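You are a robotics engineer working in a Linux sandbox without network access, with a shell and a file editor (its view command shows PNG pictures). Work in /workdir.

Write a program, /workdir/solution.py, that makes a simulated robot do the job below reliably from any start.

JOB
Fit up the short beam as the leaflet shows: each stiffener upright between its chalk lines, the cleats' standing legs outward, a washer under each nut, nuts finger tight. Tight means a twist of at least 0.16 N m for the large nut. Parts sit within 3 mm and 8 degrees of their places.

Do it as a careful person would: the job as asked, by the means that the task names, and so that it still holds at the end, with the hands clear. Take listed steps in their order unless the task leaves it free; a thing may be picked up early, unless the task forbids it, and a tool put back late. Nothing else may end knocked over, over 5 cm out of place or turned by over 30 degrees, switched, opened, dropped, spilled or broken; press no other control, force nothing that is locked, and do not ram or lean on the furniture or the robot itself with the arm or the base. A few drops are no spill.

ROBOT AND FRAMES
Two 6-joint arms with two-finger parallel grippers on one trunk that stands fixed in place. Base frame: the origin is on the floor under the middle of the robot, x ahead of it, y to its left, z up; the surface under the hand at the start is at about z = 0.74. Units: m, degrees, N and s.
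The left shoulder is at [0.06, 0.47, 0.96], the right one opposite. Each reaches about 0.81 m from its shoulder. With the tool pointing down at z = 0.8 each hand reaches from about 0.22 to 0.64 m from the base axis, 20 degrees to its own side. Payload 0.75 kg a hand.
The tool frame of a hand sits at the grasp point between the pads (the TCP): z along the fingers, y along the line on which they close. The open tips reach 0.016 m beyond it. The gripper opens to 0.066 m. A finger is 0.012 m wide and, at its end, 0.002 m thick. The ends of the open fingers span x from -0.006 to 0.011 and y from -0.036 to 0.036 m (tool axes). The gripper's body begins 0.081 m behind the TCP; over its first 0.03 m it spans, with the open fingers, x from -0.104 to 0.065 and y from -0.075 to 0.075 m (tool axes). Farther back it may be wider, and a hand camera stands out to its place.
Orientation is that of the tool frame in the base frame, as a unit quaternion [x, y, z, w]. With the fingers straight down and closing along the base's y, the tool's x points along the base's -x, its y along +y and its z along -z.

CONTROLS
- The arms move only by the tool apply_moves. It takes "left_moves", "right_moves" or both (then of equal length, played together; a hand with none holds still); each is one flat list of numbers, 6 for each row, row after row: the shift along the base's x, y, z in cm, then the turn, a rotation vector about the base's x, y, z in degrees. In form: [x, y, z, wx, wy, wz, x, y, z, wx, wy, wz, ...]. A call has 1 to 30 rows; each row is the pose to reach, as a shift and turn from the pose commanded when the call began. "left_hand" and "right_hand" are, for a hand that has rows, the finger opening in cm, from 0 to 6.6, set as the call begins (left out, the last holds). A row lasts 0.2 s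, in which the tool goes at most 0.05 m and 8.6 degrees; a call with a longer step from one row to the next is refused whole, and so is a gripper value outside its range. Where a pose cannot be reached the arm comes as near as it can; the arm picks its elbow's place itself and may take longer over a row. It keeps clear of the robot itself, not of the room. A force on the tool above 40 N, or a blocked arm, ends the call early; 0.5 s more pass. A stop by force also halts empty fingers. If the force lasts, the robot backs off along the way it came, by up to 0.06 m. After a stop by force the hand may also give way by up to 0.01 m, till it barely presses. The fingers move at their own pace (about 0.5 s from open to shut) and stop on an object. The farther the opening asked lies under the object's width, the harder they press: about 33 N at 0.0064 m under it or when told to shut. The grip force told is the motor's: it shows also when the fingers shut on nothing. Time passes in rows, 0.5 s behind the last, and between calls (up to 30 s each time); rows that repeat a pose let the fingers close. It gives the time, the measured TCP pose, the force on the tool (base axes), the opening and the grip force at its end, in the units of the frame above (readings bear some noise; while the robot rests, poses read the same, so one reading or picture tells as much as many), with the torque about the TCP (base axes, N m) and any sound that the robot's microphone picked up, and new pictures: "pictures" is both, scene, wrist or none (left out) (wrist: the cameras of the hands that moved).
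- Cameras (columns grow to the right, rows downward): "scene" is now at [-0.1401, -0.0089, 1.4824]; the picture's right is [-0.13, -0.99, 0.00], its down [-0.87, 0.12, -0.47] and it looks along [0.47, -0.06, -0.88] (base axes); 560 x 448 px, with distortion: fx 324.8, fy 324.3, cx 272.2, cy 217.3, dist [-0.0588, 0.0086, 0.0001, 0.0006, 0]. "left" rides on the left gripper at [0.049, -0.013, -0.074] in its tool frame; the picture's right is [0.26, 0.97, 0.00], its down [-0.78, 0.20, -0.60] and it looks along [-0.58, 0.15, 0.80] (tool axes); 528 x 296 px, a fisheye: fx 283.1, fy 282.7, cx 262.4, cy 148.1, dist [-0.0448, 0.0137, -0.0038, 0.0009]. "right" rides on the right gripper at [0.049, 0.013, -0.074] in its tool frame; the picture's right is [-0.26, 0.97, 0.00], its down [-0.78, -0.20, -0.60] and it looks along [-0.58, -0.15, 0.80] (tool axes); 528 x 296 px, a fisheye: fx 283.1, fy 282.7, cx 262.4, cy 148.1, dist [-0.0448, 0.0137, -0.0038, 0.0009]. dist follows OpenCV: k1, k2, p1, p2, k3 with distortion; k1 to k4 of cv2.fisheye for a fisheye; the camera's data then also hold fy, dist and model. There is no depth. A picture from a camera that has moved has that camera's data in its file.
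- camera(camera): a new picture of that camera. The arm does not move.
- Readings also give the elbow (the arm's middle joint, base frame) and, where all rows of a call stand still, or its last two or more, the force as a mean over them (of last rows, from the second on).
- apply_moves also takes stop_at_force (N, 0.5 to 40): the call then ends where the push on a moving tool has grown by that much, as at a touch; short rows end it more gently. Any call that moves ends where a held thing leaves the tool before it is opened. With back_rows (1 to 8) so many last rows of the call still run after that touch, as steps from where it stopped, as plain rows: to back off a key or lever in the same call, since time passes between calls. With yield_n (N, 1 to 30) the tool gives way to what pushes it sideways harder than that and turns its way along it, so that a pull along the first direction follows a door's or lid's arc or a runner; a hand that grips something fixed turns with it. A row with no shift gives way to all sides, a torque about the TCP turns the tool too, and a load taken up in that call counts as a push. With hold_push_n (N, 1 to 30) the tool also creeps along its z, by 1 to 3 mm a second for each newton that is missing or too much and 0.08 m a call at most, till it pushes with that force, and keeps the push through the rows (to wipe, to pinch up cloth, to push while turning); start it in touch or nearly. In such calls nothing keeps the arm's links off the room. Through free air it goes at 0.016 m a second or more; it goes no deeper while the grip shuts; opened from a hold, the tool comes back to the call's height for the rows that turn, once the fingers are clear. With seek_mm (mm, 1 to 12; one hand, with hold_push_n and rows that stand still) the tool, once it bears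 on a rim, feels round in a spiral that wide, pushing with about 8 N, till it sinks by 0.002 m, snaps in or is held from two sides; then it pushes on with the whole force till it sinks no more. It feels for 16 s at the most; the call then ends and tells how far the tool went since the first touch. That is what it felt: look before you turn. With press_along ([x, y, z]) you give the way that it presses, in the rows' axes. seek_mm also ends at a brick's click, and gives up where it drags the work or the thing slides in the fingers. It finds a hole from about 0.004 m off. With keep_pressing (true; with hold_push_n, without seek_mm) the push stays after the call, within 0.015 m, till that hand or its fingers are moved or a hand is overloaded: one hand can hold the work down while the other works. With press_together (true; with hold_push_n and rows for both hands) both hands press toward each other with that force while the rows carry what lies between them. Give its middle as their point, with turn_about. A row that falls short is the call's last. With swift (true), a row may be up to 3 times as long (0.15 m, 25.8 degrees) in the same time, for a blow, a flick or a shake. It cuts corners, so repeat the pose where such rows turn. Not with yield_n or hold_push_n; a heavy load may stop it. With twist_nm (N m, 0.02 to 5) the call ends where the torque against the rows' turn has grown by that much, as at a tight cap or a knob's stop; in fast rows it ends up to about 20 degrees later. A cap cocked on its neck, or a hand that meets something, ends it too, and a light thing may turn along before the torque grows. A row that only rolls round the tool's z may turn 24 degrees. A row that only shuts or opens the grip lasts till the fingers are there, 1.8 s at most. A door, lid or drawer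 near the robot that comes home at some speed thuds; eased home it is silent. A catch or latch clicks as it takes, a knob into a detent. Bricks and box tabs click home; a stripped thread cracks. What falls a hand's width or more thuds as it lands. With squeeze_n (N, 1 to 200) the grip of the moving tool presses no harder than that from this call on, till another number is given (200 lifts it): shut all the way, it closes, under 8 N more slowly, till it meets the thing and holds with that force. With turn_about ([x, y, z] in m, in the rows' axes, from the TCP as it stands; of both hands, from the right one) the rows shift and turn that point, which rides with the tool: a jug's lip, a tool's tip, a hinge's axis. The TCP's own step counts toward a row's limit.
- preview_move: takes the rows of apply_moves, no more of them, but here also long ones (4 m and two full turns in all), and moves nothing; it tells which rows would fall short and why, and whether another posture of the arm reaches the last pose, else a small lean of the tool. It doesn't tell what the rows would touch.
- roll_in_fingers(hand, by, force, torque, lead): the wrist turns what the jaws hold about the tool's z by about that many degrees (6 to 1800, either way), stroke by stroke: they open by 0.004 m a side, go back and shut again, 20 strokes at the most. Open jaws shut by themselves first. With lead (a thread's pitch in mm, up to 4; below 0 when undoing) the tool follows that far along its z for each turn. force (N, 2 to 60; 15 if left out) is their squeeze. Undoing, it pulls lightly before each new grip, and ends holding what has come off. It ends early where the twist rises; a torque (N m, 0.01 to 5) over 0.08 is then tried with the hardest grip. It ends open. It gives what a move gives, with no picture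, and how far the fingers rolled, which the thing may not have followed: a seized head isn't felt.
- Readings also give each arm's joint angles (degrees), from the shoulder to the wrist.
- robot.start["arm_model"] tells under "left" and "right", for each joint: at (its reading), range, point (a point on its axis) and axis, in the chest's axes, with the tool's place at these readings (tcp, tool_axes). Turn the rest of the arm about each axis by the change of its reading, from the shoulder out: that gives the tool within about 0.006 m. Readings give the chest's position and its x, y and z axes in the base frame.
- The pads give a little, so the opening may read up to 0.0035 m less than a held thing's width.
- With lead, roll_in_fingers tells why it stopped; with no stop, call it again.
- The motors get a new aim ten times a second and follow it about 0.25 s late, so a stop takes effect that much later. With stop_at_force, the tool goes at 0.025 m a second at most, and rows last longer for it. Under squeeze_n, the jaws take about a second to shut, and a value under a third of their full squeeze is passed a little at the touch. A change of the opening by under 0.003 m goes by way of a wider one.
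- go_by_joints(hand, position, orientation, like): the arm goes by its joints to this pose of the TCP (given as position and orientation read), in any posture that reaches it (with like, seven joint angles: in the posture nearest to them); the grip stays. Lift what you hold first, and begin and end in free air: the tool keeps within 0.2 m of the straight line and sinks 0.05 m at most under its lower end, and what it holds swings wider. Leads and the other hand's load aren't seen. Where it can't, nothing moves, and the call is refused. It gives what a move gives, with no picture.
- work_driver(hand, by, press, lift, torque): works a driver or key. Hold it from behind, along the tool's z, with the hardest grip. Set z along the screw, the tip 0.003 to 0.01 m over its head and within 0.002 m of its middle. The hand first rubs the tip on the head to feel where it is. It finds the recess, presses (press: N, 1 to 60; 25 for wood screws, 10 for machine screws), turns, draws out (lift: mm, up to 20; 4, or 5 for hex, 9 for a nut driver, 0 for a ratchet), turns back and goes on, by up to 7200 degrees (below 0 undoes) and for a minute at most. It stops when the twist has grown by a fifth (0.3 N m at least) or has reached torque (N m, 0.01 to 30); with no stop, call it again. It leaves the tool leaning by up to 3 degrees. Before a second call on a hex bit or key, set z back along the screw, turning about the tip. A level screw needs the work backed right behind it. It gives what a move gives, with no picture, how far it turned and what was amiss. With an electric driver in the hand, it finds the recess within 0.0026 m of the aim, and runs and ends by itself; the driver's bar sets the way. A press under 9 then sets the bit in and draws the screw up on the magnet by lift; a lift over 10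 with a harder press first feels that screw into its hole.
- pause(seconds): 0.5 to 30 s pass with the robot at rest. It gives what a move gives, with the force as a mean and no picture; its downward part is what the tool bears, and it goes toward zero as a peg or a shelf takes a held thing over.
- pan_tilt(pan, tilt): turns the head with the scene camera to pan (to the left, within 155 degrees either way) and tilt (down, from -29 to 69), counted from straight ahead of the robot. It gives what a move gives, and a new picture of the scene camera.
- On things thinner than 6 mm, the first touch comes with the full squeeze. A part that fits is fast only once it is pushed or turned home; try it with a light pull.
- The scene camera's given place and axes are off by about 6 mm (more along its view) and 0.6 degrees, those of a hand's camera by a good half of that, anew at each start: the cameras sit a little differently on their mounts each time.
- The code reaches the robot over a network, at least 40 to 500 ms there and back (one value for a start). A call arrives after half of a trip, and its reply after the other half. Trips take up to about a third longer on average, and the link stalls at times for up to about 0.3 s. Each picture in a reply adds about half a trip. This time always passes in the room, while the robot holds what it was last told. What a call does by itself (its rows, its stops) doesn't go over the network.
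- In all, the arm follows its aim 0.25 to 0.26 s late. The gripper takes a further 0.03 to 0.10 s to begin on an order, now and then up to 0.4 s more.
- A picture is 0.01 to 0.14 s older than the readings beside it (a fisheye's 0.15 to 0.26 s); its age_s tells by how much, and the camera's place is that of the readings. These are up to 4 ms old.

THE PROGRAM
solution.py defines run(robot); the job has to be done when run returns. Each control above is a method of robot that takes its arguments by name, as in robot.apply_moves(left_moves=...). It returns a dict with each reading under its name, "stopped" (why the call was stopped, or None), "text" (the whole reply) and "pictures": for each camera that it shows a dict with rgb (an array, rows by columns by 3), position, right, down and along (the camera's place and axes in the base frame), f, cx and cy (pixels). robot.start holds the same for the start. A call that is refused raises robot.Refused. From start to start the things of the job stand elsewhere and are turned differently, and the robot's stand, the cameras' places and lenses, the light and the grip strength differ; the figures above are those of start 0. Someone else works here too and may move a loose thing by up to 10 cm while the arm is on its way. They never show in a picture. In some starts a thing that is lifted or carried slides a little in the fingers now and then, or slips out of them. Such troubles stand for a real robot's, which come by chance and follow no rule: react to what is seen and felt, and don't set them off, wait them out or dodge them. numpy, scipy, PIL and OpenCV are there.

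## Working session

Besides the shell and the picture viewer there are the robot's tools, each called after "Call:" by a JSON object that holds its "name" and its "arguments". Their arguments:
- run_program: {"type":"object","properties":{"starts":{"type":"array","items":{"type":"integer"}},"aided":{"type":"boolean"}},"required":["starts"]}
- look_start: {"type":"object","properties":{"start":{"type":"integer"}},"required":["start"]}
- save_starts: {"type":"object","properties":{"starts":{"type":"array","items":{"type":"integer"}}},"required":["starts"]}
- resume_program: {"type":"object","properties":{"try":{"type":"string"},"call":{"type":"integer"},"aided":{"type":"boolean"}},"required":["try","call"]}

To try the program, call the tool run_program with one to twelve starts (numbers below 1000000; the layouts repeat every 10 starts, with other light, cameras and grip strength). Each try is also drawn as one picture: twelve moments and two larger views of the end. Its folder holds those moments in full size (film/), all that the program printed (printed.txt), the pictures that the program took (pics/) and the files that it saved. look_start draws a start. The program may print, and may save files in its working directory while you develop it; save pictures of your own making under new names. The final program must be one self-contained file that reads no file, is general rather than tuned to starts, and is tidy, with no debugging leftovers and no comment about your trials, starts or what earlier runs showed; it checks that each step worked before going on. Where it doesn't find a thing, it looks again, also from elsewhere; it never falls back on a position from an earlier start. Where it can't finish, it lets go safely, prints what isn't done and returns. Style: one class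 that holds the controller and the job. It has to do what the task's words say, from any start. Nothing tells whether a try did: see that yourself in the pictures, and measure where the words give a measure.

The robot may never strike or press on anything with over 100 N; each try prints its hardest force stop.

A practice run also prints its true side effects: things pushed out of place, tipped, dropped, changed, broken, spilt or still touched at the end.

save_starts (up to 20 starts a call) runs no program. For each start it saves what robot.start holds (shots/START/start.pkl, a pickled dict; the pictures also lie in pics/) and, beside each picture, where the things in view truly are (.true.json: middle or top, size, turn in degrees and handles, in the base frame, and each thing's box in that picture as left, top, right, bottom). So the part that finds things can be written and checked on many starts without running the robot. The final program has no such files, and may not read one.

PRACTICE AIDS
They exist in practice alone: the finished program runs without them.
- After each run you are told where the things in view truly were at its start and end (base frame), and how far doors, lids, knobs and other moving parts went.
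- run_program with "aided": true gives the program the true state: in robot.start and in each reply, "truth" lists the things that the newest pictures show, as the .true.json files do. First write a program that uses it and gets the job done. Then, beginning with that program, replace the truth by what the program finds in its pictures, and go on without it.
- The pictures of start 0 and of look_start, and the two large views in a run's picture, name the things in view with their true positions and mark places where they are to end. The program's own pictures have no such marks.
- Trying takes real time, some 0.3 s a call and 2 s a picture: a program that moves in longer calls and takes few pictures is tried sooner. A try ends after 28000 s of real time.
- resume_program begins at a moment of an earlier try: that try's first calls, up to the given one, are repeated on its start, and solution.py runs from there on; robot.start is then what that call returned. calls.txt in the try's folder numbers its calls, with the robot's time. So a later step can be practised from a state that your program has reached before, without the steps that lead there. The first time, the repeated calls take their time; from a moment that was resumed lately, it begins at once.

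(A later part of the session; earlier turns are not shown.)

```bash
cd /workdir; cat src/g_handle.py src/h_nuts.py
```

```text
    # ------------------------------------------------------------ handling

    def use(self, hand):
        """Makes room for a hand by parking the other."""
        self.park("left" if hand == "right" else "right")

    def view_of(self, hand, tool, back):
        """A free pose drawn back along the fingers, from which the camera sees the place between them."""
        view, solids = tool @ frame((0, 0, -back)), self.solids()
        while self.room(hand, round(self.arms[hand].opening, 3), view, solids) < 0.005:
            view = shifted(view, 0.005 * UP)
        return from_polar(hand, to_polar(hand, view), REACH)

    def reach_for(self, part, way):
        """Closes in on a part, looking as it goes. Returns False if the part lies otherwise than planned for."""
        hand, grip, planned = way.grip.hand, inverse(part.pose) @ way.tool, inverse(self.beam) @ part.pose
        self.use(hand)
        for step, back in enumerate((0.075, 0.035, 0.035)[part.seen_close:]):
            before = inverse(self.beam) @ part.pose
            go = self.move if step else self.travel
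            go(hand, self.view_of(hand, part.pose @ grip, back), opening=way.grip.opening, look=True)
            pic = self.look(hand)
            if not self.sight_part(pic, part, 0.012 if part.seen_close else 0.02):
                self.forget(part)
                self.notice(pic, part.kind)
                return False
            change = untwist(inverse(planned) @ inverse(self.beam) @ part.pose)
            if np.linalg.norm(change[:2]) > 0.008 or abs(change[5]) > 6 * DEG:
                return False
            tool = part.pose @ grip
            if self.strain(hand, tool) > 1.1 or self.room(hand, way.grip.opening, tool, self.solids()) < 0.001:
                return False
            if back < 0.05 and apart(before, inverse(self.beam) @ part.pose) < 0.004:
                break
        self.move(hand, tool @ frame((0, 0, -0.012)), 0.015)
        self.move(hand, tool, 0.004)
        self.settle(hand, tool, 0.001, 2)
        if np.linalg.norm(gap(self.tool(hand), tool)[:3]) > 0.003:
            part.seen_close = False
            raise RuntimeError(f"the hand did not get to the {part.kind}")
        return True

    def gripping(self, hand, kind):
        width = self.reply[hand + "_grip_width"]
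        return KINDS[kind].width - 0.004 < width < KINDS[kind].width * 1.16 + 0.001

    def grasp(self, part, grip):
        hand, arm = grip.hand, self.arms[grip.hand]
        self.send(hand, [arm.aim], 0.0)
        if not self.gripping(hand, part.kind):
            part.seen_close = False
            raise RuntimeError(f"the fingers missed the {part.kind}")
        turn = wrap(yaw_of(inverse(part.pose) @ self.tool(hand) @ inverse(grip.pose)), PERIOD[part.kind] * DEG)
        lying = part.pose @ level((0, 0, 0), yaw_of(inverse(part.pose) @ self.tool(hand) @ inverse(grip.pose)) - turn)
        off = untwist(inverse(self.tool(hand)) @ lying @ grip.pose) * (1, 0, 1, 0, 1, 0)
        arm.part, arm.hold, part.holder = part, twist(off) @ inverse(grip.pose), None

    def let_go(self, hand, opening):
        """Opens without a jerk, notes where the part was left, and draws back for a look at it."""
        arm = self.arms[hand]
        part, pose = arm.part, self.tool(hand) @ arm.hold
        self.relax(hand, opening)
        part.pose, arm.part = level(pose[:3, 3], yaw_of(pose)), None
        self.move(hand, self.view_of(hand, self.tool(hand), 0.04), 0.012, look=True)
        return self.look(hand)

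    def tool_for(self, hand, pose, planned):
        """The tool's pose that brings the held part to a pose, as near upright as room and reach allow."""
        arm = self.arms[hand]
        error = gap(planned @ arm.hold, pose)[3:]
        if arm.part.kind in ("washer", "nut"):
            error = np.cross((planned @ arm.hold)[:3, 2], UP)
        options = []
        for share in (1, 0.5, 0):
            tool = moved(planned, np.r_[0, 0, 0, error * share])
            tool = shifted(tool, pose[:3, 3] - (tool @ arm.hold)[:3, 3])
            if np.linalg.norm(error) * (1 - share) < 4 * DEG:
                room = self.room(hand, KINDS[arm.part.kind].release, tool, self.solids())
                cost = max(self.strain(hand, tool, 0.02) - 1, 0) * 3 + max(0.002 - room, 0) * 500 + (1 - share) / 10
                options.append(SimpleNamespace(tool=tool, cost=cost))
        if cheapest(options).cost > 2:
            raise RuntimeError(f"the {arm.part.kind} has slid too far in the fingers")
        return cheapest(options).tool

    def work_loose(self, hand, way):
        """Pulls steadily, mostly with a jaw's face, at a nut that may stick under the beam. Returns whether it came."""
        start = self.tool(hand)
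        along = abs(way @ start[:3, 1])
        pull = way / max(along / 0.018, np.sqrt(max(way @ way - along ** 2, 0)) / 0.006, 1)
        for _ in range(12):
            goal = shifted(start, (self.tool(hand) - start)[:3, 3] * (1, 1, 0) + pull)
            if self.move(hand, goal, 0.006, free=False):
                break
            if apart(self.tool(hand), goal) < 0.45 * np.linalg.norm(pull):
                return True
            self.reply = self.robot.pause(seconds=8)
            if apart(self.tool(hand), start) > 0.012:
                return True
        return False

    def drag(self, hand, goal):
        """Slides the held part over the bench, which bears its weight."""
        part, start = self.arms[hand].part, self.tool(hand)
        way = (goal - start)[:3, 3] * (1, 1, 0)
        if part.kind != "nut" or self.work_loose(hand, way):
            self.move(hand, shifted(start, way - 0.001 * UP), 0.008, free=False)
        part.seen_close = False
        if not self.gripping(hand, part.kind):
            self.arms[hand].part = None
            raise RuntimeError(f"the {part.kind} slipped out")
        self.let_go(hand, KINDS[part.kind].opening + 0.006)

    def set_down(self, hand, put, grip):
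        """Puts the held part on the bench."""
        arm, pose = self.arms[hand], put @ inverse(grip.pose)
        part, arm.load = arm.part, KINDS[arm.part.kind].mass
        self.travel(hand, shifted(put, 0.025 * UP), look=True)
        self.look(hand)
        tool = self.tool_for(hand, pose, put)
        self.move(hand, shifted(tool, 0.006 * UP), 0.01)
        self.move(hand, shifted(tool, -0.002 * UP), 0.003, free=False)
        pic = self.let_go(hand, KINDS[part.kind].opening)
        part.pose = level((*part.pose[:2, 3], pose[2, 3]), yaw_of(part.pose))
        if not self.sight_part(pic, part):
            part.seen_close = False

    def insert(self, hand, seat, put, grip):
        """Carries the held part over its seat and lowers it till it is home; it feels round if it stands on top."""
        arm, kind = self.arms[hand], self.arms[hand].part.kind
        facts, put, arm.load = KINDS[kind], inverse(self.beam) @ put, KINDS[kind].mass
        last = (put @ inverse(grip.pose))[2, 3] - seat[2, 3]

        def at(height):
            planned = self.beam @ put
            return shifted(self.tool_for(hand, planned @ inverse(grip.pose), planned), (height - last) * UP)

        def lower(height, stride, nudge=0.0):
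            """Gives how far off its seat the part has ended."""
            self.move(hand, shifted(at(height), nudge), stride, free=False)
            if not self.gripping(hand, kind):
                raise RuntimeError(f"the {kind} slipped out")
            return (self.tool(hand) @ arm.hold - at(0) @ arm.hold)[:3, 3]

        def enter():
            self.travel(hand, at(facts.hover + 0.008), look=True)
            self.look(hand)
            for x, y in ((0, 0), (0, 0), (1, 0), (-1, 0), (0, 1), (0, -1), (2, 0), (-2, 0)):
                nudge = 0.0022 * np.array([x, y * (kind != "stiffener"), 0])
                self.move(hand, shifted(at(facts.entry + 0.006), nudge), 0.012, look=True)
                self.look(hand)
                self.settle(hand, shifted(at(facts.entry + 0.004), nudge))
                off = lower(inside - 0.004 * (kind == "nut"), 0.003, nudge)
                if off[2] - inside + (np.linalg.norm(off[:2]) + 0.001) * (kind == "nut") < 0.004:
                    return
                self.move(hand, shifted(self.tool(hand), 0.008 * UP), 0.008, free=False)
            raise RuntimeError(f"the {kind} would not go in")

        inside = max(facts.entry - facts.probe, last)
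        if not self.sits_in(arm.part, self.beam @ seat):
            enter()
        for _ in range(5 if last < inside - 0.001 else 0):
            lower(last + 0.005, 0.005)
            off = lower(last - 0.001, 0.002)
            if off[2] > last + 0.002:
                off = lower(last - 0.003, 0.002)
            if kind != "stiffener" or abs(off[1]) < 0.0012:
                break

    def is_seated(self, pic, part, seat):
        """Measures a part against its seat; a stiffener at its top, whose edges show best."""
        kind, goal = part.kind, self.beam @ seat
        turn = yaw_of(part.pose) - yaw_of(goal)
        goal = goal @ level((0, 0, 0), turn - wrap(turn, PERIOD[kind] * DEG))
        spread = {"stiffener": spread_of((0.0005, 0.002, 0.001), (0.15, 0.5, 1.5)),
                  "cleat": spread_of((0.001, 0.001, 0.002), (1, 1, 1.5)),
                  "washer": spread_of((0.0006, 0.0006, 0.003), (1, 1, 1.5))}[kind]
        fit = search(pic, SHAPES[kind], goal, spread, self.solids(part))
        if not fit or fit.share < 0.6:
            return False
        top = frame(PLATE_TALL * (kind == "stiffener") * UP)
        part.pose = level((fit.pose @ top - top)[:3, 3], yaw_of(fit.pose))
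        error = untwist(inverse(goal @ top) @ fit.pose @ top)
        if kind == "washer":
            return error[2] < 0.012
        return np.linalg.norm(error[:3]) < 0.0021 and np.linalg.norm(error[3:]) < 4 * DEG

    # ------------------------------------------------------------ nuts

    def best_strokes(self, nut, point):
        """The grip that turns a nut at a point furthest in a stroke. Where room is short it also rolls at the ends."""
        solids, options = self.solids(nut), []
        for opening in (KINDS["nut"].opening, KINDS["nut"].release):
            for grip in sorted(grips_for("nut"), key=lambda grip: grip.cost):
                if options and grip.cost / 4 + 0.25 > cheapest(options).cost:
                    break
                if not (turns := self.sweep(grip, point, opening, solids, 0.006, 0.002 - 0.001 * (opening < 0.035))):
                    continue
                way = SimpleNamespace(grip=grip, opening=opening, turns=turns, low=turns[0], high=turns[1])
                for _ in range(12):
                    free = [self.room(grip.hand, opening, on_nut(way, point, turn), solids) > 0.001
                            for turn in (way.low - DEG, way.high + DEG)] if way.high - way.low < 30 * DEG else (0, 0)
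                    way.low, way.high = way.low - free[0] * DEG, way.high + free[1] * DEG
                way.cost = 2 / min(way.high - way.low + turns[1] - turns[0] + 0.01, 8.4) + grip.cost / 4
                options.append(way)
            if options and cheapest(options).cost < 1.2:
                break
        return cheapest(options)

    def sight_nut(self, hand, nut):
        """Measures the nut's height and turn on its stud. Returns whether it is there."""
        pic, seat = self.look(hand), self.seat_of(nut)
        for doubt in (0.0012, 0.005):
            fits = [search(pic, SHAPES["nut"], level((*seat[:2, 3], nut.pose[2, 3]), yaw_of(nut.pose) + turn * DEG),
                           spread_of((0.0004, 0.0004, doubt), (0.7, 0.7, 5)), self.solids(nut), tries=2)
                    for turn in (0, 15, -15, 30)]
            fit = max(filter(None, fits), key=lambda fit: fit.value, default=None)
            if fit and fit.share > 0.6:
                nut.pose = level(fit.pose[:3, 3], yaw_of(fit.pose))
                return True
        return False

    def find_nut(self, hand, nut):
        """Like sight_nut, but with a second look from further back; a nut that has gone is a fault."""
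        if not self.sight_nut(hand, nut):
            here = self.tool(hand)
            self.move(hand, self.view_of(hand, here, 0.03), 0.012, look=True)
            if not self.sight_nut(hand, nut):
                self.forget(nut)
                raise RuntimeError("a nut is not on its stud")
            self.move(hand, here, 0.008)

    def twist_felt(self, hand):
        """The torque with which a nut holds against the hand, from the wrist's last joint."""
        along = read_pose(self.reply, hand)[:3, 2]
        return (np.dot(self.reply[hand + "_moment"], -along) - WRIST_FRICTION) / -along[2]

    def stroke(self, nut, way, start, end, step, press=0.0):
        """Turns the gripped nut clockwise, following its thread."""
        hand, top = way.grip.hand, nut.pose[:3, 3] - press * UP
        poses = [on_nut(way, top - PITCH * (start - turn) / (2 * np.pi) * UP, turn)
                 for turn in np.linspace(start, end, int(np.ceil((start - end) / step)) + 1)[1:]]
        before = yaw_of(self.tool(hand) @ inverse(way.grip.pose))
        stop = self.follow(hand, poses, free=False, twist_nm=TIGHT + 0.1, swift=step > 8 * DEG)
        turned = (before - yaw_of(self.tool(hand) @ inverse(way.grip.pose)) + 0.3) % (2 * np.pi) - 0.3
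        nut.pose = level(nut.pose[:3, 3] - PITCH * turned / (2 * np.pi) * UP, yaw_of(nut.pose) - turned)
        return stop

    def tighten(self, nut, way, start):
        """Turns the gripped nut in small steps till it holds hard. Gives the turn reached and whether it did."""
        hand, turn, felt = way.grip.hand, start, 0.0
        while turn > way.low + DEG:
            end = max(turn - np.clip((TIGHT + 0.05 - felt) / 0.033, 3, 8) * DEG, way.low)
            stop, turn = self.stroke(nut, way, turn, end, 4 * DEG), end
            felt = self.twist_felt(hand)
            if stop or felt > TIGHT:
                return turn, True
        return turn, False

    def start_nut(self, hand, index, grip):
        """Turns the nut that was just set on a stud as far as the hand can, pressing, and lets it go."""
        arm, facts = self.arms[hand], KINDS["nut"]
        nut, now = arm.part, yaw_of(self.tool(hand) @ inverse(grip.pose))
        nut.seat = index
        nut.pose = level(self.seat_of(nut)[:3, 3] + (facts.entry - facts.probe) * UP, now)
        low, high = self.sweep(grip, nut.pose[:3, 3], facts.release, self.solids(nut), 0.006) or (now, now)
        low, arm.part = now - (now - low + 0.2) % (2 * np.pi) + 0.2, None
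        if low < now - DEG:
            way = SimpleNamespace(grip=grip, turns=(low, now))
            self.stroke(nut, way, now, max(low, now - 5.5), 7.5 * DEG, PRESS)
        self.relax(hand, facts.release)

    def run_down(self, nut):
        """Runs a nut down its stud, stroke by stroke, till it holds hard twice without giving way."""
        facts, way, planned_at, unseen, firm, idle = KINDS["nut"], None, np.inf, np.inf, False, 0.0
        lowest = height = nut.pose[2, 3] - self.seat_of(nut)[2, 3]
        while idle < 4 * np.pi:
            if not way or height < planned_at - 0.002:
                way = self.best_strokes(nut, self.seat_of(nut)[:3, 3])
                planned_at = -np.inf if way and way.cost < 1.2 or height < 0.003 else height
                if planned_at > 0:
                    way = self.best_strokes(nut, nut.pose[:3, 3] - 0.002 * UP)
                if not way:
                    raise RuntimeError("no hand can turn a nut")
                hand, now, unseen = way.grip.hand, way.turns[1], np.inf
                self.use(hand)
                self.travel(hand, shifted(on_nut(way, nut.pose[:3, 3], now), 0.015 * UP), opening=way.opening)
                wide = way.high - way.low > 75 * DEG
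                step = (20 if way.high - way.low > 2 and way.grip.cost < 0.1 else 7.5) * DEG
            start = way.high - (way.high - yaw_of(nut.pose)) % (60 * DEG) * wide
            back = [on_nut(way, nut.pose[:3, 3], turn) for turn in np.linspace(now, start, int(abs(start - now) / step) + 2)]
            self.follow(hand, back, way.opening, wait=2, look=bool(unseen > 2), swift=step > 8 * DEG)
            if unseen > 2:
                self.find_nut(hand, nut)
                unseen, height = 0.0, nut.pose[2, 3] - self.seat_of(nut)[2, 3]
                if firm > 1 and height < 0.0012 and wrap(gripped_at - yaw_of(nut.pose), 60 * DEG) < 6 * DEG:
                    nut.tight = True
                    return self.move(hand, self.view_of(hand, self.tool(hand), 0.025), 0.012)
                if height < lowest - 0.0005:
                    lowest, idle = height, 0.0
                start += wrap(yaw_of(nut.pose) - start, 60 * DEG) * wide
                start -= 60 * DEG * (start > way.high + 3 * DEG)
            self.settle(hand, on_nut(way, nut.pose[:3, 3], start), 0.0012, 2)
            self.send(hand, [self.arms[hand].aim], 0.0)
            if not self.gripping(hand, "nut"):
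                raise RuntimeError("the fingers missed a nut")
            gripped_at, press = yaw_of(nut.pose), PRESS * (height > facts.entry - facts.probe - 0.002)
            if height < 0.0008 or firm:
                now, hard = self.tighten(nut, way, start)
            else:
                now = max(way.low, start - (height - 0.0003) / PITCH * 2 * np.pi)
                hard = bool(self.stroke(nut, way, start, now, 7.5 * DEG if press else step, press))
            if hard or press:
                self.relax(hand, way.opening)
                now = start - (gripped_at - yaw_of(nut.pose) + 0.3) % (2 * np.pi) + 0.3
            if not self.arms[hand].aim_known:
                self.jump(hand, on_nut(way, nut.pose[:3, 3], now))
            firm, height = (firm + 1) * hard, nut.pose[2, 3] - self.seat_of(nut)[2, 3]
            unseen, idle = np.inf if hard else unseen + start - now, idle + max(start - now, 0.5 * hard)
        raise RuntimeError("a nut does not run down tight")
```

```bash
cd /workdir; cat src/e_find.py src/f_plan.py src/i_job.py
```

```text
    # ------------------------------------------------------------ finding things

    def add(self, kind, pose, holder=None):
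        self.things.append(SimpleNamespace(kind=kind, pose=pose, holder=holder, seat=None, seen_close=False,
                                           tight=False))
        return self.things[-1]

    def forget(self, part):
        self.things, self.searched = [thing for thing in self.things if thing is not part], False

    def all_of(self, kind):
        return [thing for thing in self.things if thing.kind == kind]

    def seat_of(self, part):
        return self.beam @ KINDS[part.kind].seats[part.seat]

    def loose(self, kind):
        return [part for part in self.all_of(kind) if part.seat is None]

    def missing(self, kind):
        return len(KINDS[kind].seats) - len(self.all_of(kind))

    def scene_picture(self):
        """A picture from the head, with its pose put right by the beam, and the parked hands masked out."""
        pic = picture(self.robot.camera(camera="scene")["pictures"]["scene"])
        spread = adjoint(inverse(self.beam) @ pic.pose) @ spread_of(0.008, 0.8)
        fit = search(pic, SHAPES["beam"], self.beam, spread, self.solids(fixed=False))
        if fit and fit.share > 0.5:
            pic.pose = self.beam @ inverse(fit.pose) @ pic.pose
        for hand in SIDE:
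            cover_solids(pic, placed(hand_shape(hand, 0.066), self.tool(hand)), 4)
        return pic

    def find_workplace(self):
        """Finds the beam, the leaflet, the bench, the washers' rack and the stiffeners' holders."""
        for pan, tilt in ((0, 50), (0, 42), (15, 55), (-15, 55)):
            fit = find_beam(picture(self.robot.pan_tilt(pan=pan, tilt=tilt)["pictures"]["scene"]))
            if fit:
                break
        else:
            raise RuntimeError("the beam was not found")
        self.beam = self.beam_guess = level((*fit.pose[:2, 3], BENCH_Z + BEARER), wrap(yaw_of(fit.pose), np.pi))
        pic = self.scene_picture()
        cover_solids(pic, placed(SHAPES["beam"], self.beam), 1)
        if fit := find_leaflet(pic, self.beam):
            cover_solids(pic, placed(SHAPES["leaflet"], self.add("leaflet", fit.pose).pose))
        self.bench = find_bench(pic, self.beam)
        keep_to(pic, self.bench)
        for kind in ("rack", "full holder", "full holder"):
            fits = scan(pic, kind, self.beam, self.bench)
            if not fits or fits[0].quality < 0.45:
                continue
            pose = level((*fits[0].pose[:2, 3], BENCH_Z), yaw_of(fits[0].pose))
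            cover_solids(pic, placed(SHAPES[kind], pose))
            fixture = self.add(kind.split()[-1], pose)
            for x in PEGS_X if kind == "rack" else ():
                self.add("washer", pose @ level((x, 0, PEG_Z)), fixture)
            if kind != "rack":
                self.add("stiffener", pose @ level((0, 0, SLOT_Z)), fixture)

    def convincing(self, pic, kind, fit):
        if kind == "nut" and not pic.fisheye and (fit.quality < 0.56 or darkness(pic, self.beam, fit.pose) > 0.7):
            return False
        return fit.size > 4 and fit.share > 0.66 and fit.quality > 0.48

    def notice(self, pic, kind):
        """Adds the parts of a kind that a picture shows on the bench, in place of any that have gone."""
        known = [part for part in self.loose(kind) if self.on_bench(part.pose)]
        pic = SimpleNamespace(**{**vars(pic), "free": pic.free.copy()})
        cover_solids(pic, placed(SHAPES["beam"], self.beam), 1)
        for thing in self.things:
            if all(thing is not part for part in known):
                cover_solids(pic, placed(SHAPES[thing.kind], thing.pose))
        area = hull(np.r_[self.bench.corners, self.bench.corners - (0.05 * pic.fisheye, 0, 0)])
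        keep_to(pic, area)
        found = []
        for fit in scan(pic, kind, self.beam, area):
            others = [body for pose in found for body in placed(SHAPES[kind], pose)]
            if self.convincing(pic, kind, fit) and clearance(SHAPES[kind], shifted(fit.pose, UP / 500), others) > -0.001:
                found.append(fit.pose)
        gone = [part for part in known if all(apart(part.pose, pose) > 0.018 for pose in found)
                and in_view(pic, pixels_of(pic, part.pose[None, :3, 3]), 10)[0]]
        for pose in found[:len(KINDS[kind].seats)]:
            if all(apart(part.pose, pose) > 0.018 for part in known):
                if not self.missing(kind) and gone:
                    self.forget(gone.pop())
                if self.missing(kind):
                    self.add(kind, level((*pose[:2, 3], self.beam[2, 3] - BEARER), yaw_of(pose)))

    def survey(self):
        for hand in SIDE:
            self.park(hand)
        pic = self.scene_picture()
        for kind in ("nut", "cleat", "stiffener", "washer"):
            if self.missing(kind) or any(self.on_bench(part.pose) for part in self.loose(kind)):
                self.notice(pic, kind)

    def peer_at(self, point, distance=0.17):
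        """Brings the better placed hand's camera to look at a point. Gives the hand and its picture, or None."""
        views = []
        for hand, tilt, turn in product(SIDE, (-20, -5, 10, 25, 40), (0, 40, -40, 90, -90)):
            bearing = np.arctan2(*(point - SHOULDER[hand])[1::-1])
            tool = self.aloft(hand, pointing(point, bearing + turn * DEG, tilt * DEG) @ frame((0.02, 0, -distance)))
            strain = self.strain(hand, tool)
            if strain < 0.9 and self.room(hand, 0.066, tool, self.solids()) > 0.01:
                views.append(SimpleNamespace(hand=hand, tool=tool, cost=strain + (tilt + 20) / 40 + abs(turn) / 90))
        if not views:
            return None
        view = cheapest(views)
        self.use(view.hand)
        self.travel(view.hand, view.tool, opening=0.066, look=True)
        return self.look(view.hand)

    def scout(self, kind):
        """Searches the bench with the hand cameras, first where the head cannot see."""
        x, y, z = self.beam[:3, 3]
        rows = [max(self.bench.low[0], 0.22) + 0.03, x - 0.12, x + 0.02, x + 0.14]
        for row, across in product(rows, (-0.24, -0.06, 0.12, 0.3, 0.48, -0.42)):
            if not self.missing(kind):
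                return
            if pic := self.peer_at(np.array([row, y + across, z - BEARER])):
                self.notice(pic, kind)

    def look(self, hand):
        """The hand's picture, with the camera's pose checked against the beam and what it holds found anew."""
        arm, pic = self.arms[hand], self.hand_picture(hand)
        camera = MOUNT[hand] @ arm.mount
        rest = SimpleNamespace(**{**vars(pic), "free": pic.free.copy()})
        if arm.part:
            thing, tool = SHAPES[arm.part.kind], pic.pose @ inverse(camera)
            spread = adjoint(inverse(arm.hold)) @ spread_of((0.001, 0.0003, 0.001), (1, 1.5, 0.4))
            fits = [search(pic, thing, tool @ arm.hold, spread * (k, 1, k, 1, k, 1)) for k in (1, 4)]
            fit = max(filter(None, fits), key=lambda fit: fit.value + 2 * (fit is fits[0]), default=None)
            if fit and fit.share > 0.6:
                arm.hold = inverse(tool) @ fit.pose
            cover_solids(rest, placed(thing, tool @ arm.hold), 3)
        self.sight_beam(hand, rest)
        pic.pose = rest.pose
        return pic

    def sight_part(self, pic, part, reach=0.012):
        """Finds a resting part's exact pose near where it is believed to be. Returns whether it is there."""
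        kind, pose, blockers = part.kind, part.pose, self.solids(part)
        if kind == "stiffener" and part.holder:
            kind, pose, blockers = "full holder", part.pose @ level((0, 0, -SLOT_Z)), []
        within = 180 if kind == "nut" or kind == "cleat" and not part.seen_close else 8
        found = hunt(pic, edge_field(pic), SHAPES[kind], pose, yaws_of(kind, within), reach)
        fits = [polish(pic, SHAPES[kind], start, blockers, 0.001) for start in [pose] + [pose for _, pose in found[:3]]]
        fit = max(filter(None, fits), key=lambda fit: fit.value, default=None)
        if fit and kind == "full holder":
            part.holder.pose = fit.pose
            fit = refine(pic, SHAPES["stiffener"], fit.pose @ level((0, 0, SLOT_Z)),
                         spread_of((0.0005, 0.0003, 0.0003), 0.2), self.solids(part), reaches=(4, 3))
        if not fit or not self.convincing(pic, part.kind, fit):
            return False
        turn = wrap(yaw_of(fit.pose) - yaw_of(part.pose), PERIOD[part.kind] * DEG) * (part.kind != "washer")
        part.pose, part.seen_close = level(fit.pose[:3, 3], yaw_of(part.pose) + turn), True
        return True

    # ------------------------------------------------------------ planning
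    # A way is a grip with the tool's pose at one place, and a cost.

    def solids(self, without=None, fixed=True):
        """All that stands on the bench, but for what the hands hold."""
        away = [without] + [arm.part for arm in self.arms.values()]
        solids = [body for thing in self.things if all(thing is not other for other in away)
                  for body in placed(SHAPES[thing.kind], thing.pose)]
        return solids + (placed(SHAPES["beam"], self.beam) + [PLATFORM]) * fixed

    def strain(self, hand, tool, rise=0.0, load=0.0):
        """How hard a pose, one that much higher and lifting a load there are: from 0 for easy to 1 at the limits."""
        span = stretch(hand, tool)
        if not 0.2 < span < REACH:
            return np.inf
        q = self.motor_angles(hand, tool)
        heavy = shoulder_torque(hand, q, load) - self.arms[hand].strength + 1.25 if load else 0
        q = q / DEG
        return max((span - 0.54) / (REACH - 0.54), (-q[2] - 50) / 16, (q[1] - 55) / 14.3, (abs(q[3]) - 60) / 40,
                   (30 - q[4]) / 18, (q[4] - 100) / 20, (abs(q[5]) - 130) / 33, heavy,
                   self.strain(hand, shifted(tool, rise * UP)) if rise else 0)

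    @staticmethod
    def room(hand, opening, tool, solids):
        """How freely the hand stands at a pose; that its fingertips come close to a floor does not count."""
        return clearance(hand_shape(hand, opening), shifted(tool, 0.002 * UP), solids)

    def way_at(self, kind, pose, grip, solids, rise, load=0.0, blockers=()):
        """The best way to hold a part at a pose by a grip and raise it, with a view past the blockers."""
        tools = [pose @ level((0, 0, 0), turn * DEG) @ grip.pose for turn in range(0, 360, max(PERIOD[kind], 20))]
        reached = [(strain ** 2 + 0.3 * (to_polar(grip.hand, tool)[3] / np.pi) ** 2, tool) for tool in tools
                   if (strain := self.strain(grip.hand, tool, rise, load)) < 1]
        ways = []
        for cost, tool in sorted(reached, key=lambda option: option[0]):
            if ways and cost > cheapest(ways).cost:
                break
            room = self.room(grip.hand, grip.opening, tool, solids)
            if room > 0.002:
                eye = carry(tool, MOUNT[grip.hand][:3, 3] - 0.04 * UP)
                unseen = hidden(blockers, eye, carry(pose, SHAPES[kind].points[::5]), 0).mean()
                ways.append(SimpleNamespace(grip=grip, tool=tool, cost=cost + 2 * unseen + max(2 - room / 0.0025, 0)))
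        return cheapest(ways)

    def sweep(self, grip, point, opening, solids, rise, margin=0.002):
        """The widest range of turns (low, high) through which a hand can take a round part at a point, or None."""
        middle = np.arctan2(*(point - SHOULDER[grip.hand])[1::-1]) - heading_of(grip.pose)

        def works(turn):
            tool = level(point, middle + turn * DEG) @ grip.pose
            return self.strain(grip.hand, tool, rise) < 1 and self.room(grip.hand, opening, tool, solids) > margin

        for step in (12, 2):
            turns = np.arange(-180, 180, step)
            starts, ends = np.flatnonzero(np.diff(np.r_[0, list(map(works, turns)), 0])).reshape(-1, 2).T
            if len(starts):
                low, high = turns[starts[np.argmax(ends - starts)]], turns[ends[np.argmax(ends - starts)] - 1]
                while works(low - 1):
                    low -= 1
                while works(high + 1):
                    high += 1
                return middle + low * DEG, middle + high * DEG
        return None

    def way_to_seat(self, kind, seat, grip, solids):
        """A washer is let go over its seat, higher where room is short; a nut is set on the top of its stud."""
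        facts = KINDS[kind]
        if kind in ("stiffener", "cleat"):
            return self.way_at(kind, seat, grip, solids, facts.hover)
        for rise in (0.005, 0.009, 0.013, 0.016) if kind == "washer" else (facts.entry - facts.probe,):
            point = seat[:3, 3] + rise * UP
            turns = self.sweep(grip, point, facts.release, solids, facts.hover - rise)
            if turns and turns[1] - turns[0] > 3 * DEG:
                low, high = turns
                spare = min(20 * DEG, (high - low) / 2)
                turn = high - spare / 2 if kind == "nut" else np.clip(-heading_of(grip.pose), low + spare, high - spare)
                return SimpleNamespace(grip=grip, tool=level(point, turn) @ grip.pose,
                                       cost=0.4 / (high - low) + 50 * rise * (kind == "washer"))
        return None

    def ways_to_take(self, part, grips, rise, load):
        others = self.solids(part)
        solids = others + placed(SHAPES[part.kind], part.pose)
        ways = [way for grip in grips if (way := self.way_at(part.kind, part.pose, grip, solids, rise, load, others))]
        for way in ways:
            way.cost += way.grip.cost
        return sorted(ways, key=lambda way: way.cost)

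    def sits_in(self, part, seat):
        """Whether a stiffener stands in the beam so near a seat that it need only be slid there."""
        off = np.abs(carry(inverse(seat), part.pose[:3, 3]))
        return part.kind == "stiffener" and (off < (0.004, 0.03, 0.004)).all()

    def on_bench(self, pose):
        return pose[2, 3] < self.beam[2, 3] - BEARER + 0.002

    def can_lift(self, part, pose):
        """Whether the beam leaves the way up free."""
        solids = placed(SHAPES["beam"], self.beam)
        return not self.on_bench(pose) or all(clearance(SHAPES[part.kind], shifted(pose, rise * UP), solids) > 0.0025
                                              for rise in (0.006, 0.02, 0.05))

    def well_on_bench(self, part, pose):
        return depth_in(self.bench, carry(pose, SHAPES[part.kind].points[::3]) + 0.05 * UP).min() > 0.018

    def free_spots(self, part):
        """Poses on the bench where the part would lie clear of all else."""
        turns = {"stiffener": 6, "cleat": 12, "nut": 2, "washer": 1}[part.kind]
        step, solids = 0.025 if part.kind == "stiffener" else 0.04, self.solids(part)
        poses = (level((x, y, self.beam[2, 3] - BEARER), turn * PERIOD[part.kind] / turns * DEG) for x, y, turn in
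                 product(np.arange(0.27, self.beam[0, 3] + 0.06, step), np.arange(-0.5, 0.51, 0.05), range(turns)))
        return [pose for pose in poses
                if self.well_on_bench(part, pose) and clearance(SHAPES[part.kind], pose, solids, 0.02) > 0.016]

    def drag_spots(self, part):
        """Poses to which the part can slide straight over the bench."""
        thing, solids, spots = SHAPES[part.kind], self.solids(part), []
        now = min(clearance(thing, part.pose, solids), 0.002) - 0.0005
        for angle in np.arange(12) * np.pi / 6:
            for centimetres in range(1, 13):
                pose = shifted(part.pose, centimetres / 100 * rot_z(angle)[:, 0])
                room = clearance(thing, pose, solids)
                if room < now:
                    break
                if centimetres % 3 == 0 and room > 0.01 and self.can_lift(part, pose) and self.well_on_bench(part, pose):
                    spots.append(pose)
        return spots

    def detour(self, part, takes, onward, dragging):
        """The best leg to a place on the bench where one of the onward ways (if any are given) can take the part."""
        takes, onward = ([way for hand in SIDE for way in [way for way in ways if way.grip.hand == hand][:5]]
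                         for ways in (takes, sorted(onward, key=lambda way: way.cost + way.grip.cost)))

        def leg_to(spot, solids):
            there = solids and solids + placed(SHAPES[part.kind], spot)
            rest = min((way.cost + way.grip.cost + take.cost for way in onward
                        if (take := self.way_at(part.kind, spot, way.grip, there, 0.02, KINDS[part.kind].mass))),
                       default=None)
            if not onward:
                rest = 20 * min(abs(apart(spot, frame(point)) - 0.42) for point in SHOULDER.values())
            legs = []
            for take in takes if rest is not None else ():
                hand, slid = take.grip.hand, shifted(take.tool, spot[:3, 3] - part.pose[:3, 3])
                if not dragging:
                    put = self.way_at(part.kind, spot, take.grip, solids, 0.02)
                elif self.strain(hand, slid) < 1 and self.room(hand, take.grip.opening, slid, solids) > 0.002:
                    askew = 1 - abs((slid - take.tool)[:3, 3] @ slid[:3, 1]) / apart(spot, part.pose)
                    put = SimpleNamespace(tool=slid, cost=self.strain(hand, slid) ** 2 + 3 * askew * (part.kind == "nut"))
                else:
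                    put = None
                if put:
                    legs.append(SimpleNamespace(take=take, put=put.tool, manner="drag" if dragging else "relay",
                                                cost=1.5 + take.cost + put.cost + rest + apart(spot, part.pose)))
            return cheapest(legs)

        spots = self.drag_spots(part) if dragging else self.free_spots(part)
        ranked = sorted((leg.cost, index) for index, spot in enumerate(spots) if (leg := leg_to(spot, [])))
        solids, legs = self.solids(part), []
        for cost, index in ranked:
            if legs and cost > cheapest(legs).cost - 0.3:
                break
            legs += filter(None, [leg_to(spots[index], solids)])
        return cheapest(legs)

    def plan(self, part, seat):
        """The next leg of a part's way: straight to its seat, else carried or dragged to a better place."""
        kind, solids, on_bench = part.kind, self.solids(part), self.on_bench(part.pose)
        grips = grips_for(kind, on_bench)
        rise = KINDS[kind].hover if part.pose[2, 3] > self.beam[2, 3] + 0.02 else 0.02
        rise, load = (0.01, 0.0) if self.sits_in(part, seat) else (rise, KINDS[kind].mass)
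        takes = self.ways_to_take(part, grips, rise, load) if self.can_lift(part, part.pose) else []
        legs = []
        for take in takes:
            if legs and take.cost > cheapest(legs).cost:
                break
            if put := self.way_to_seat(kind, seat, take.grip, solids):
                legs.append(SimpleNamespace(take=take, put=put.tool, manner="seat", cost=take.cost + put.cost))
        if legs and cheapest(legs).cost < 3 or self.sits_in(part, seat):
            return cheapest(legs)
        onward = list(filter(None, (self.way_to_seat(kind, seat, grip, solids) for grip in grips_for(kind, True))))
        if takes and onward:
            legs += filter(None, [self.detour(part, takes, onward, False)])
        if not legs and onward and on_bench:
            takes = self.ways_to_take(part, grips_for(kind, True, True), 0.0, 0.0)
            return self.detour(part, takes, onward, True) or self.detour(part, takes, [], True)
        return cheapest(legs)

    # ------------------------------------------------------------ the job

    def open_seats(self, kind):
        taken = [part.seat for part in self.all_of(kind)]
        return [index for index in range(len(KINDS[kind].seats)) if index not in taken]

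    def undone(self, kind):
        """How many seats of a kind still lack their part, or their nut's last turn."""
        return len(KINDS[kind].seats) - sum(part.seat is not None and (kind != "nut" or part.tight)
                                            for part in self.all_of(kind))

    def next_leg(self, kind):
        """Pairs loose parts with open seats by nearness, and gives the first pair that has a plan."""
        parts, indices = self.loose(kind), self.open_seats(kind)
        seats = [self.beam @ KINDS[kind].seats[index] for index in indices]
        distances = np.array([[apart(part.pose, seat) ** 2 for seat in seats] for part in parts])
        pairs = sorted(zip(*linear_sum_assignment(distances)), key=lambda pair: (not parts[pair[0]].seen_close, pair[1]))
        pairs += [pair for pair in product(range(len(parts)), range(len(seats))) if pair not in pairs]
        for i, j in pairs:
            if leg := self.plan(parts[i], seats[j]):
                return parts[i], indices[j], leg
        return None

    def advance(self, kind):
        """Takes one part one leg further."""
        if kind == "nut" and (started := [nut for nut in self.all_of(kind) if nut.seat is not None and not nut.tight]):
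            return self.run_down(started[0])
        if not self.loose(kind) or self.missing(kind) and not self.searched:
            self.survey()
            self.scout(kind)
            self.searched = True
        if not self.loose(kind):
            raise RuntimeError(f"a {kind} was not found")
        if not (choice := self.next_leg(kind)):
            for part in self.loose(kind):
                if (pic := self.peer_at(part.pose[:3, 3])) and not self.sight_part(pic, part, 0.03):
                    self.forget(part)
            raise RuntimeError(f"no way was found to move a {kind}")
        part, index, leg = choice
        grip, seat = leg.take.grip, KINDS[kind].seats[index]
        put = inverse(self.beam) @ leg.put
        if not self.reach_for(part, leg.take):
            return None
        self.grasp(part, grip)
        if leg.manner == "drag":
            return self.drag(grip.hand, self.beam @ put)
        if leg.manner == "relay":
            return self.set_down(grip.hand, self.beam @ put, grip)
        self.insert(grip.hand, seat, self.beam @ put, grip)
        if kind == "nut":
            return self.start_nut(grip.hand, index, grip)
        if not self.is_seated(self.let_go(grip.hand, KINDS[kind].release), part, seat):
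            raise RuntimeError(f"the {kind} is not on its seat")
        part.seat = index
        if kind == "washer":
            part.pose = self.beam @ seat

    def recover(self):
        """Leaves the hands empty and open after a fault."""
        for hand, arm in self.arms.items():
            if arm.part and not self.gripping(hand, arm.part.kind):
                self.forget(arm.part)
                arm.part = None
            if arm.part:
                self.put_aside(hand)
            elif arm.opening < 0.01:
                self.relax(hand, min(self.reply[hand + "_grip_width"] + 0.012, 0.066))

    def put_aside(self, hand):
        arm = self.arms[hand]
        grip = SimpleNamespace(hand=hand, pose=inverse(arm.hold), opening=KINDS[arm.part.kind].opening)
        kind, solids, here, q = arm.part.kind, self.solids(), self.tool(hand), self.joints(hand)
        ways = []
        for spot in sorted(self.free_spots(arm.part), key=lambda spot: apart(spot, here)):
            if way := self.way_at(kind, spot, grip, solids, 0.025):
                raising = max(q[1] - self.motor_angles(hand, way.tool)[1], 0) * self.overloaded(hand, q)
                ways.append(SimpleNamespace(tool=way.tool, cost=way.cost + 5 * apart(spot, here) + 20 * raising))
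            if len(ways) > 60:
                break
        if not ways:
            raise RuntimeError(f"there is no room to put the {kind} down")
        self.set_down(hand, cheapest(ways).tool, grip)

    def inspect(self):
        """Looks once more at the stiffeners, which nothing holds in their places."""
        for part in self.all_of("stiffener"):
            pic = self.peer_at(self.seat_of(part)[:3, 3] + 0.02 * UP, 0.11)
            if pic and not self.is_seated(pic, part, KINDS["stiffener"].seats[part.seat]):
                part.seat = None
                raise RuntimeError("a stiffener has left its place")
        self.inspected = True

    def prepare(self):
        for hand in SIDE:
            self.jump(hand, PARKED[hand])
        self.find_workplace()
        self.survey()
        for hand in SIDE:
            if not self.learn_arm(hand):
                raise RuntimeError(f"the {hand} camera did not find the beam")
            self.park(hand)

    def fit_up(self):
        """Works through the leaflet's steps; gives up after several faults or many moves without headway."""
        fewest, patience = np.inf, 0
        while not self.inspected:
            if (left := sum(map(self.undone, KINDS))) < fewest:
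                fewest, patience = left, 24
            if (patience := patience - 1) < 0:
                return
            try:
                self.recover()
                kind = next(filter(self.undone, KINDS), None)
                self.advance(kind) if kind else self.inspect()
            except self.faults as fault:
                print("Trouble:", fault)
                patience -= 3

    def withdraw(self):
        self.recover()
        for hand in SIDE:
            self.park(hand)

    def do_job(self):
        for steps in ((self.prepare, self.fit_up), (self.withdraw,)):
            try:
                for step in steps:
                    step()
            except self.faults as fault:
                print("Stopped:", fault)
        left = [f"{count} x {kind}" for kind in KINDS if (count := self.undone(kind))]
        print("Not done: " + ", ".join(left) if left else "The beam is fitted up.")


def run(robot):
    BeamFitter(robot).do_job()
```

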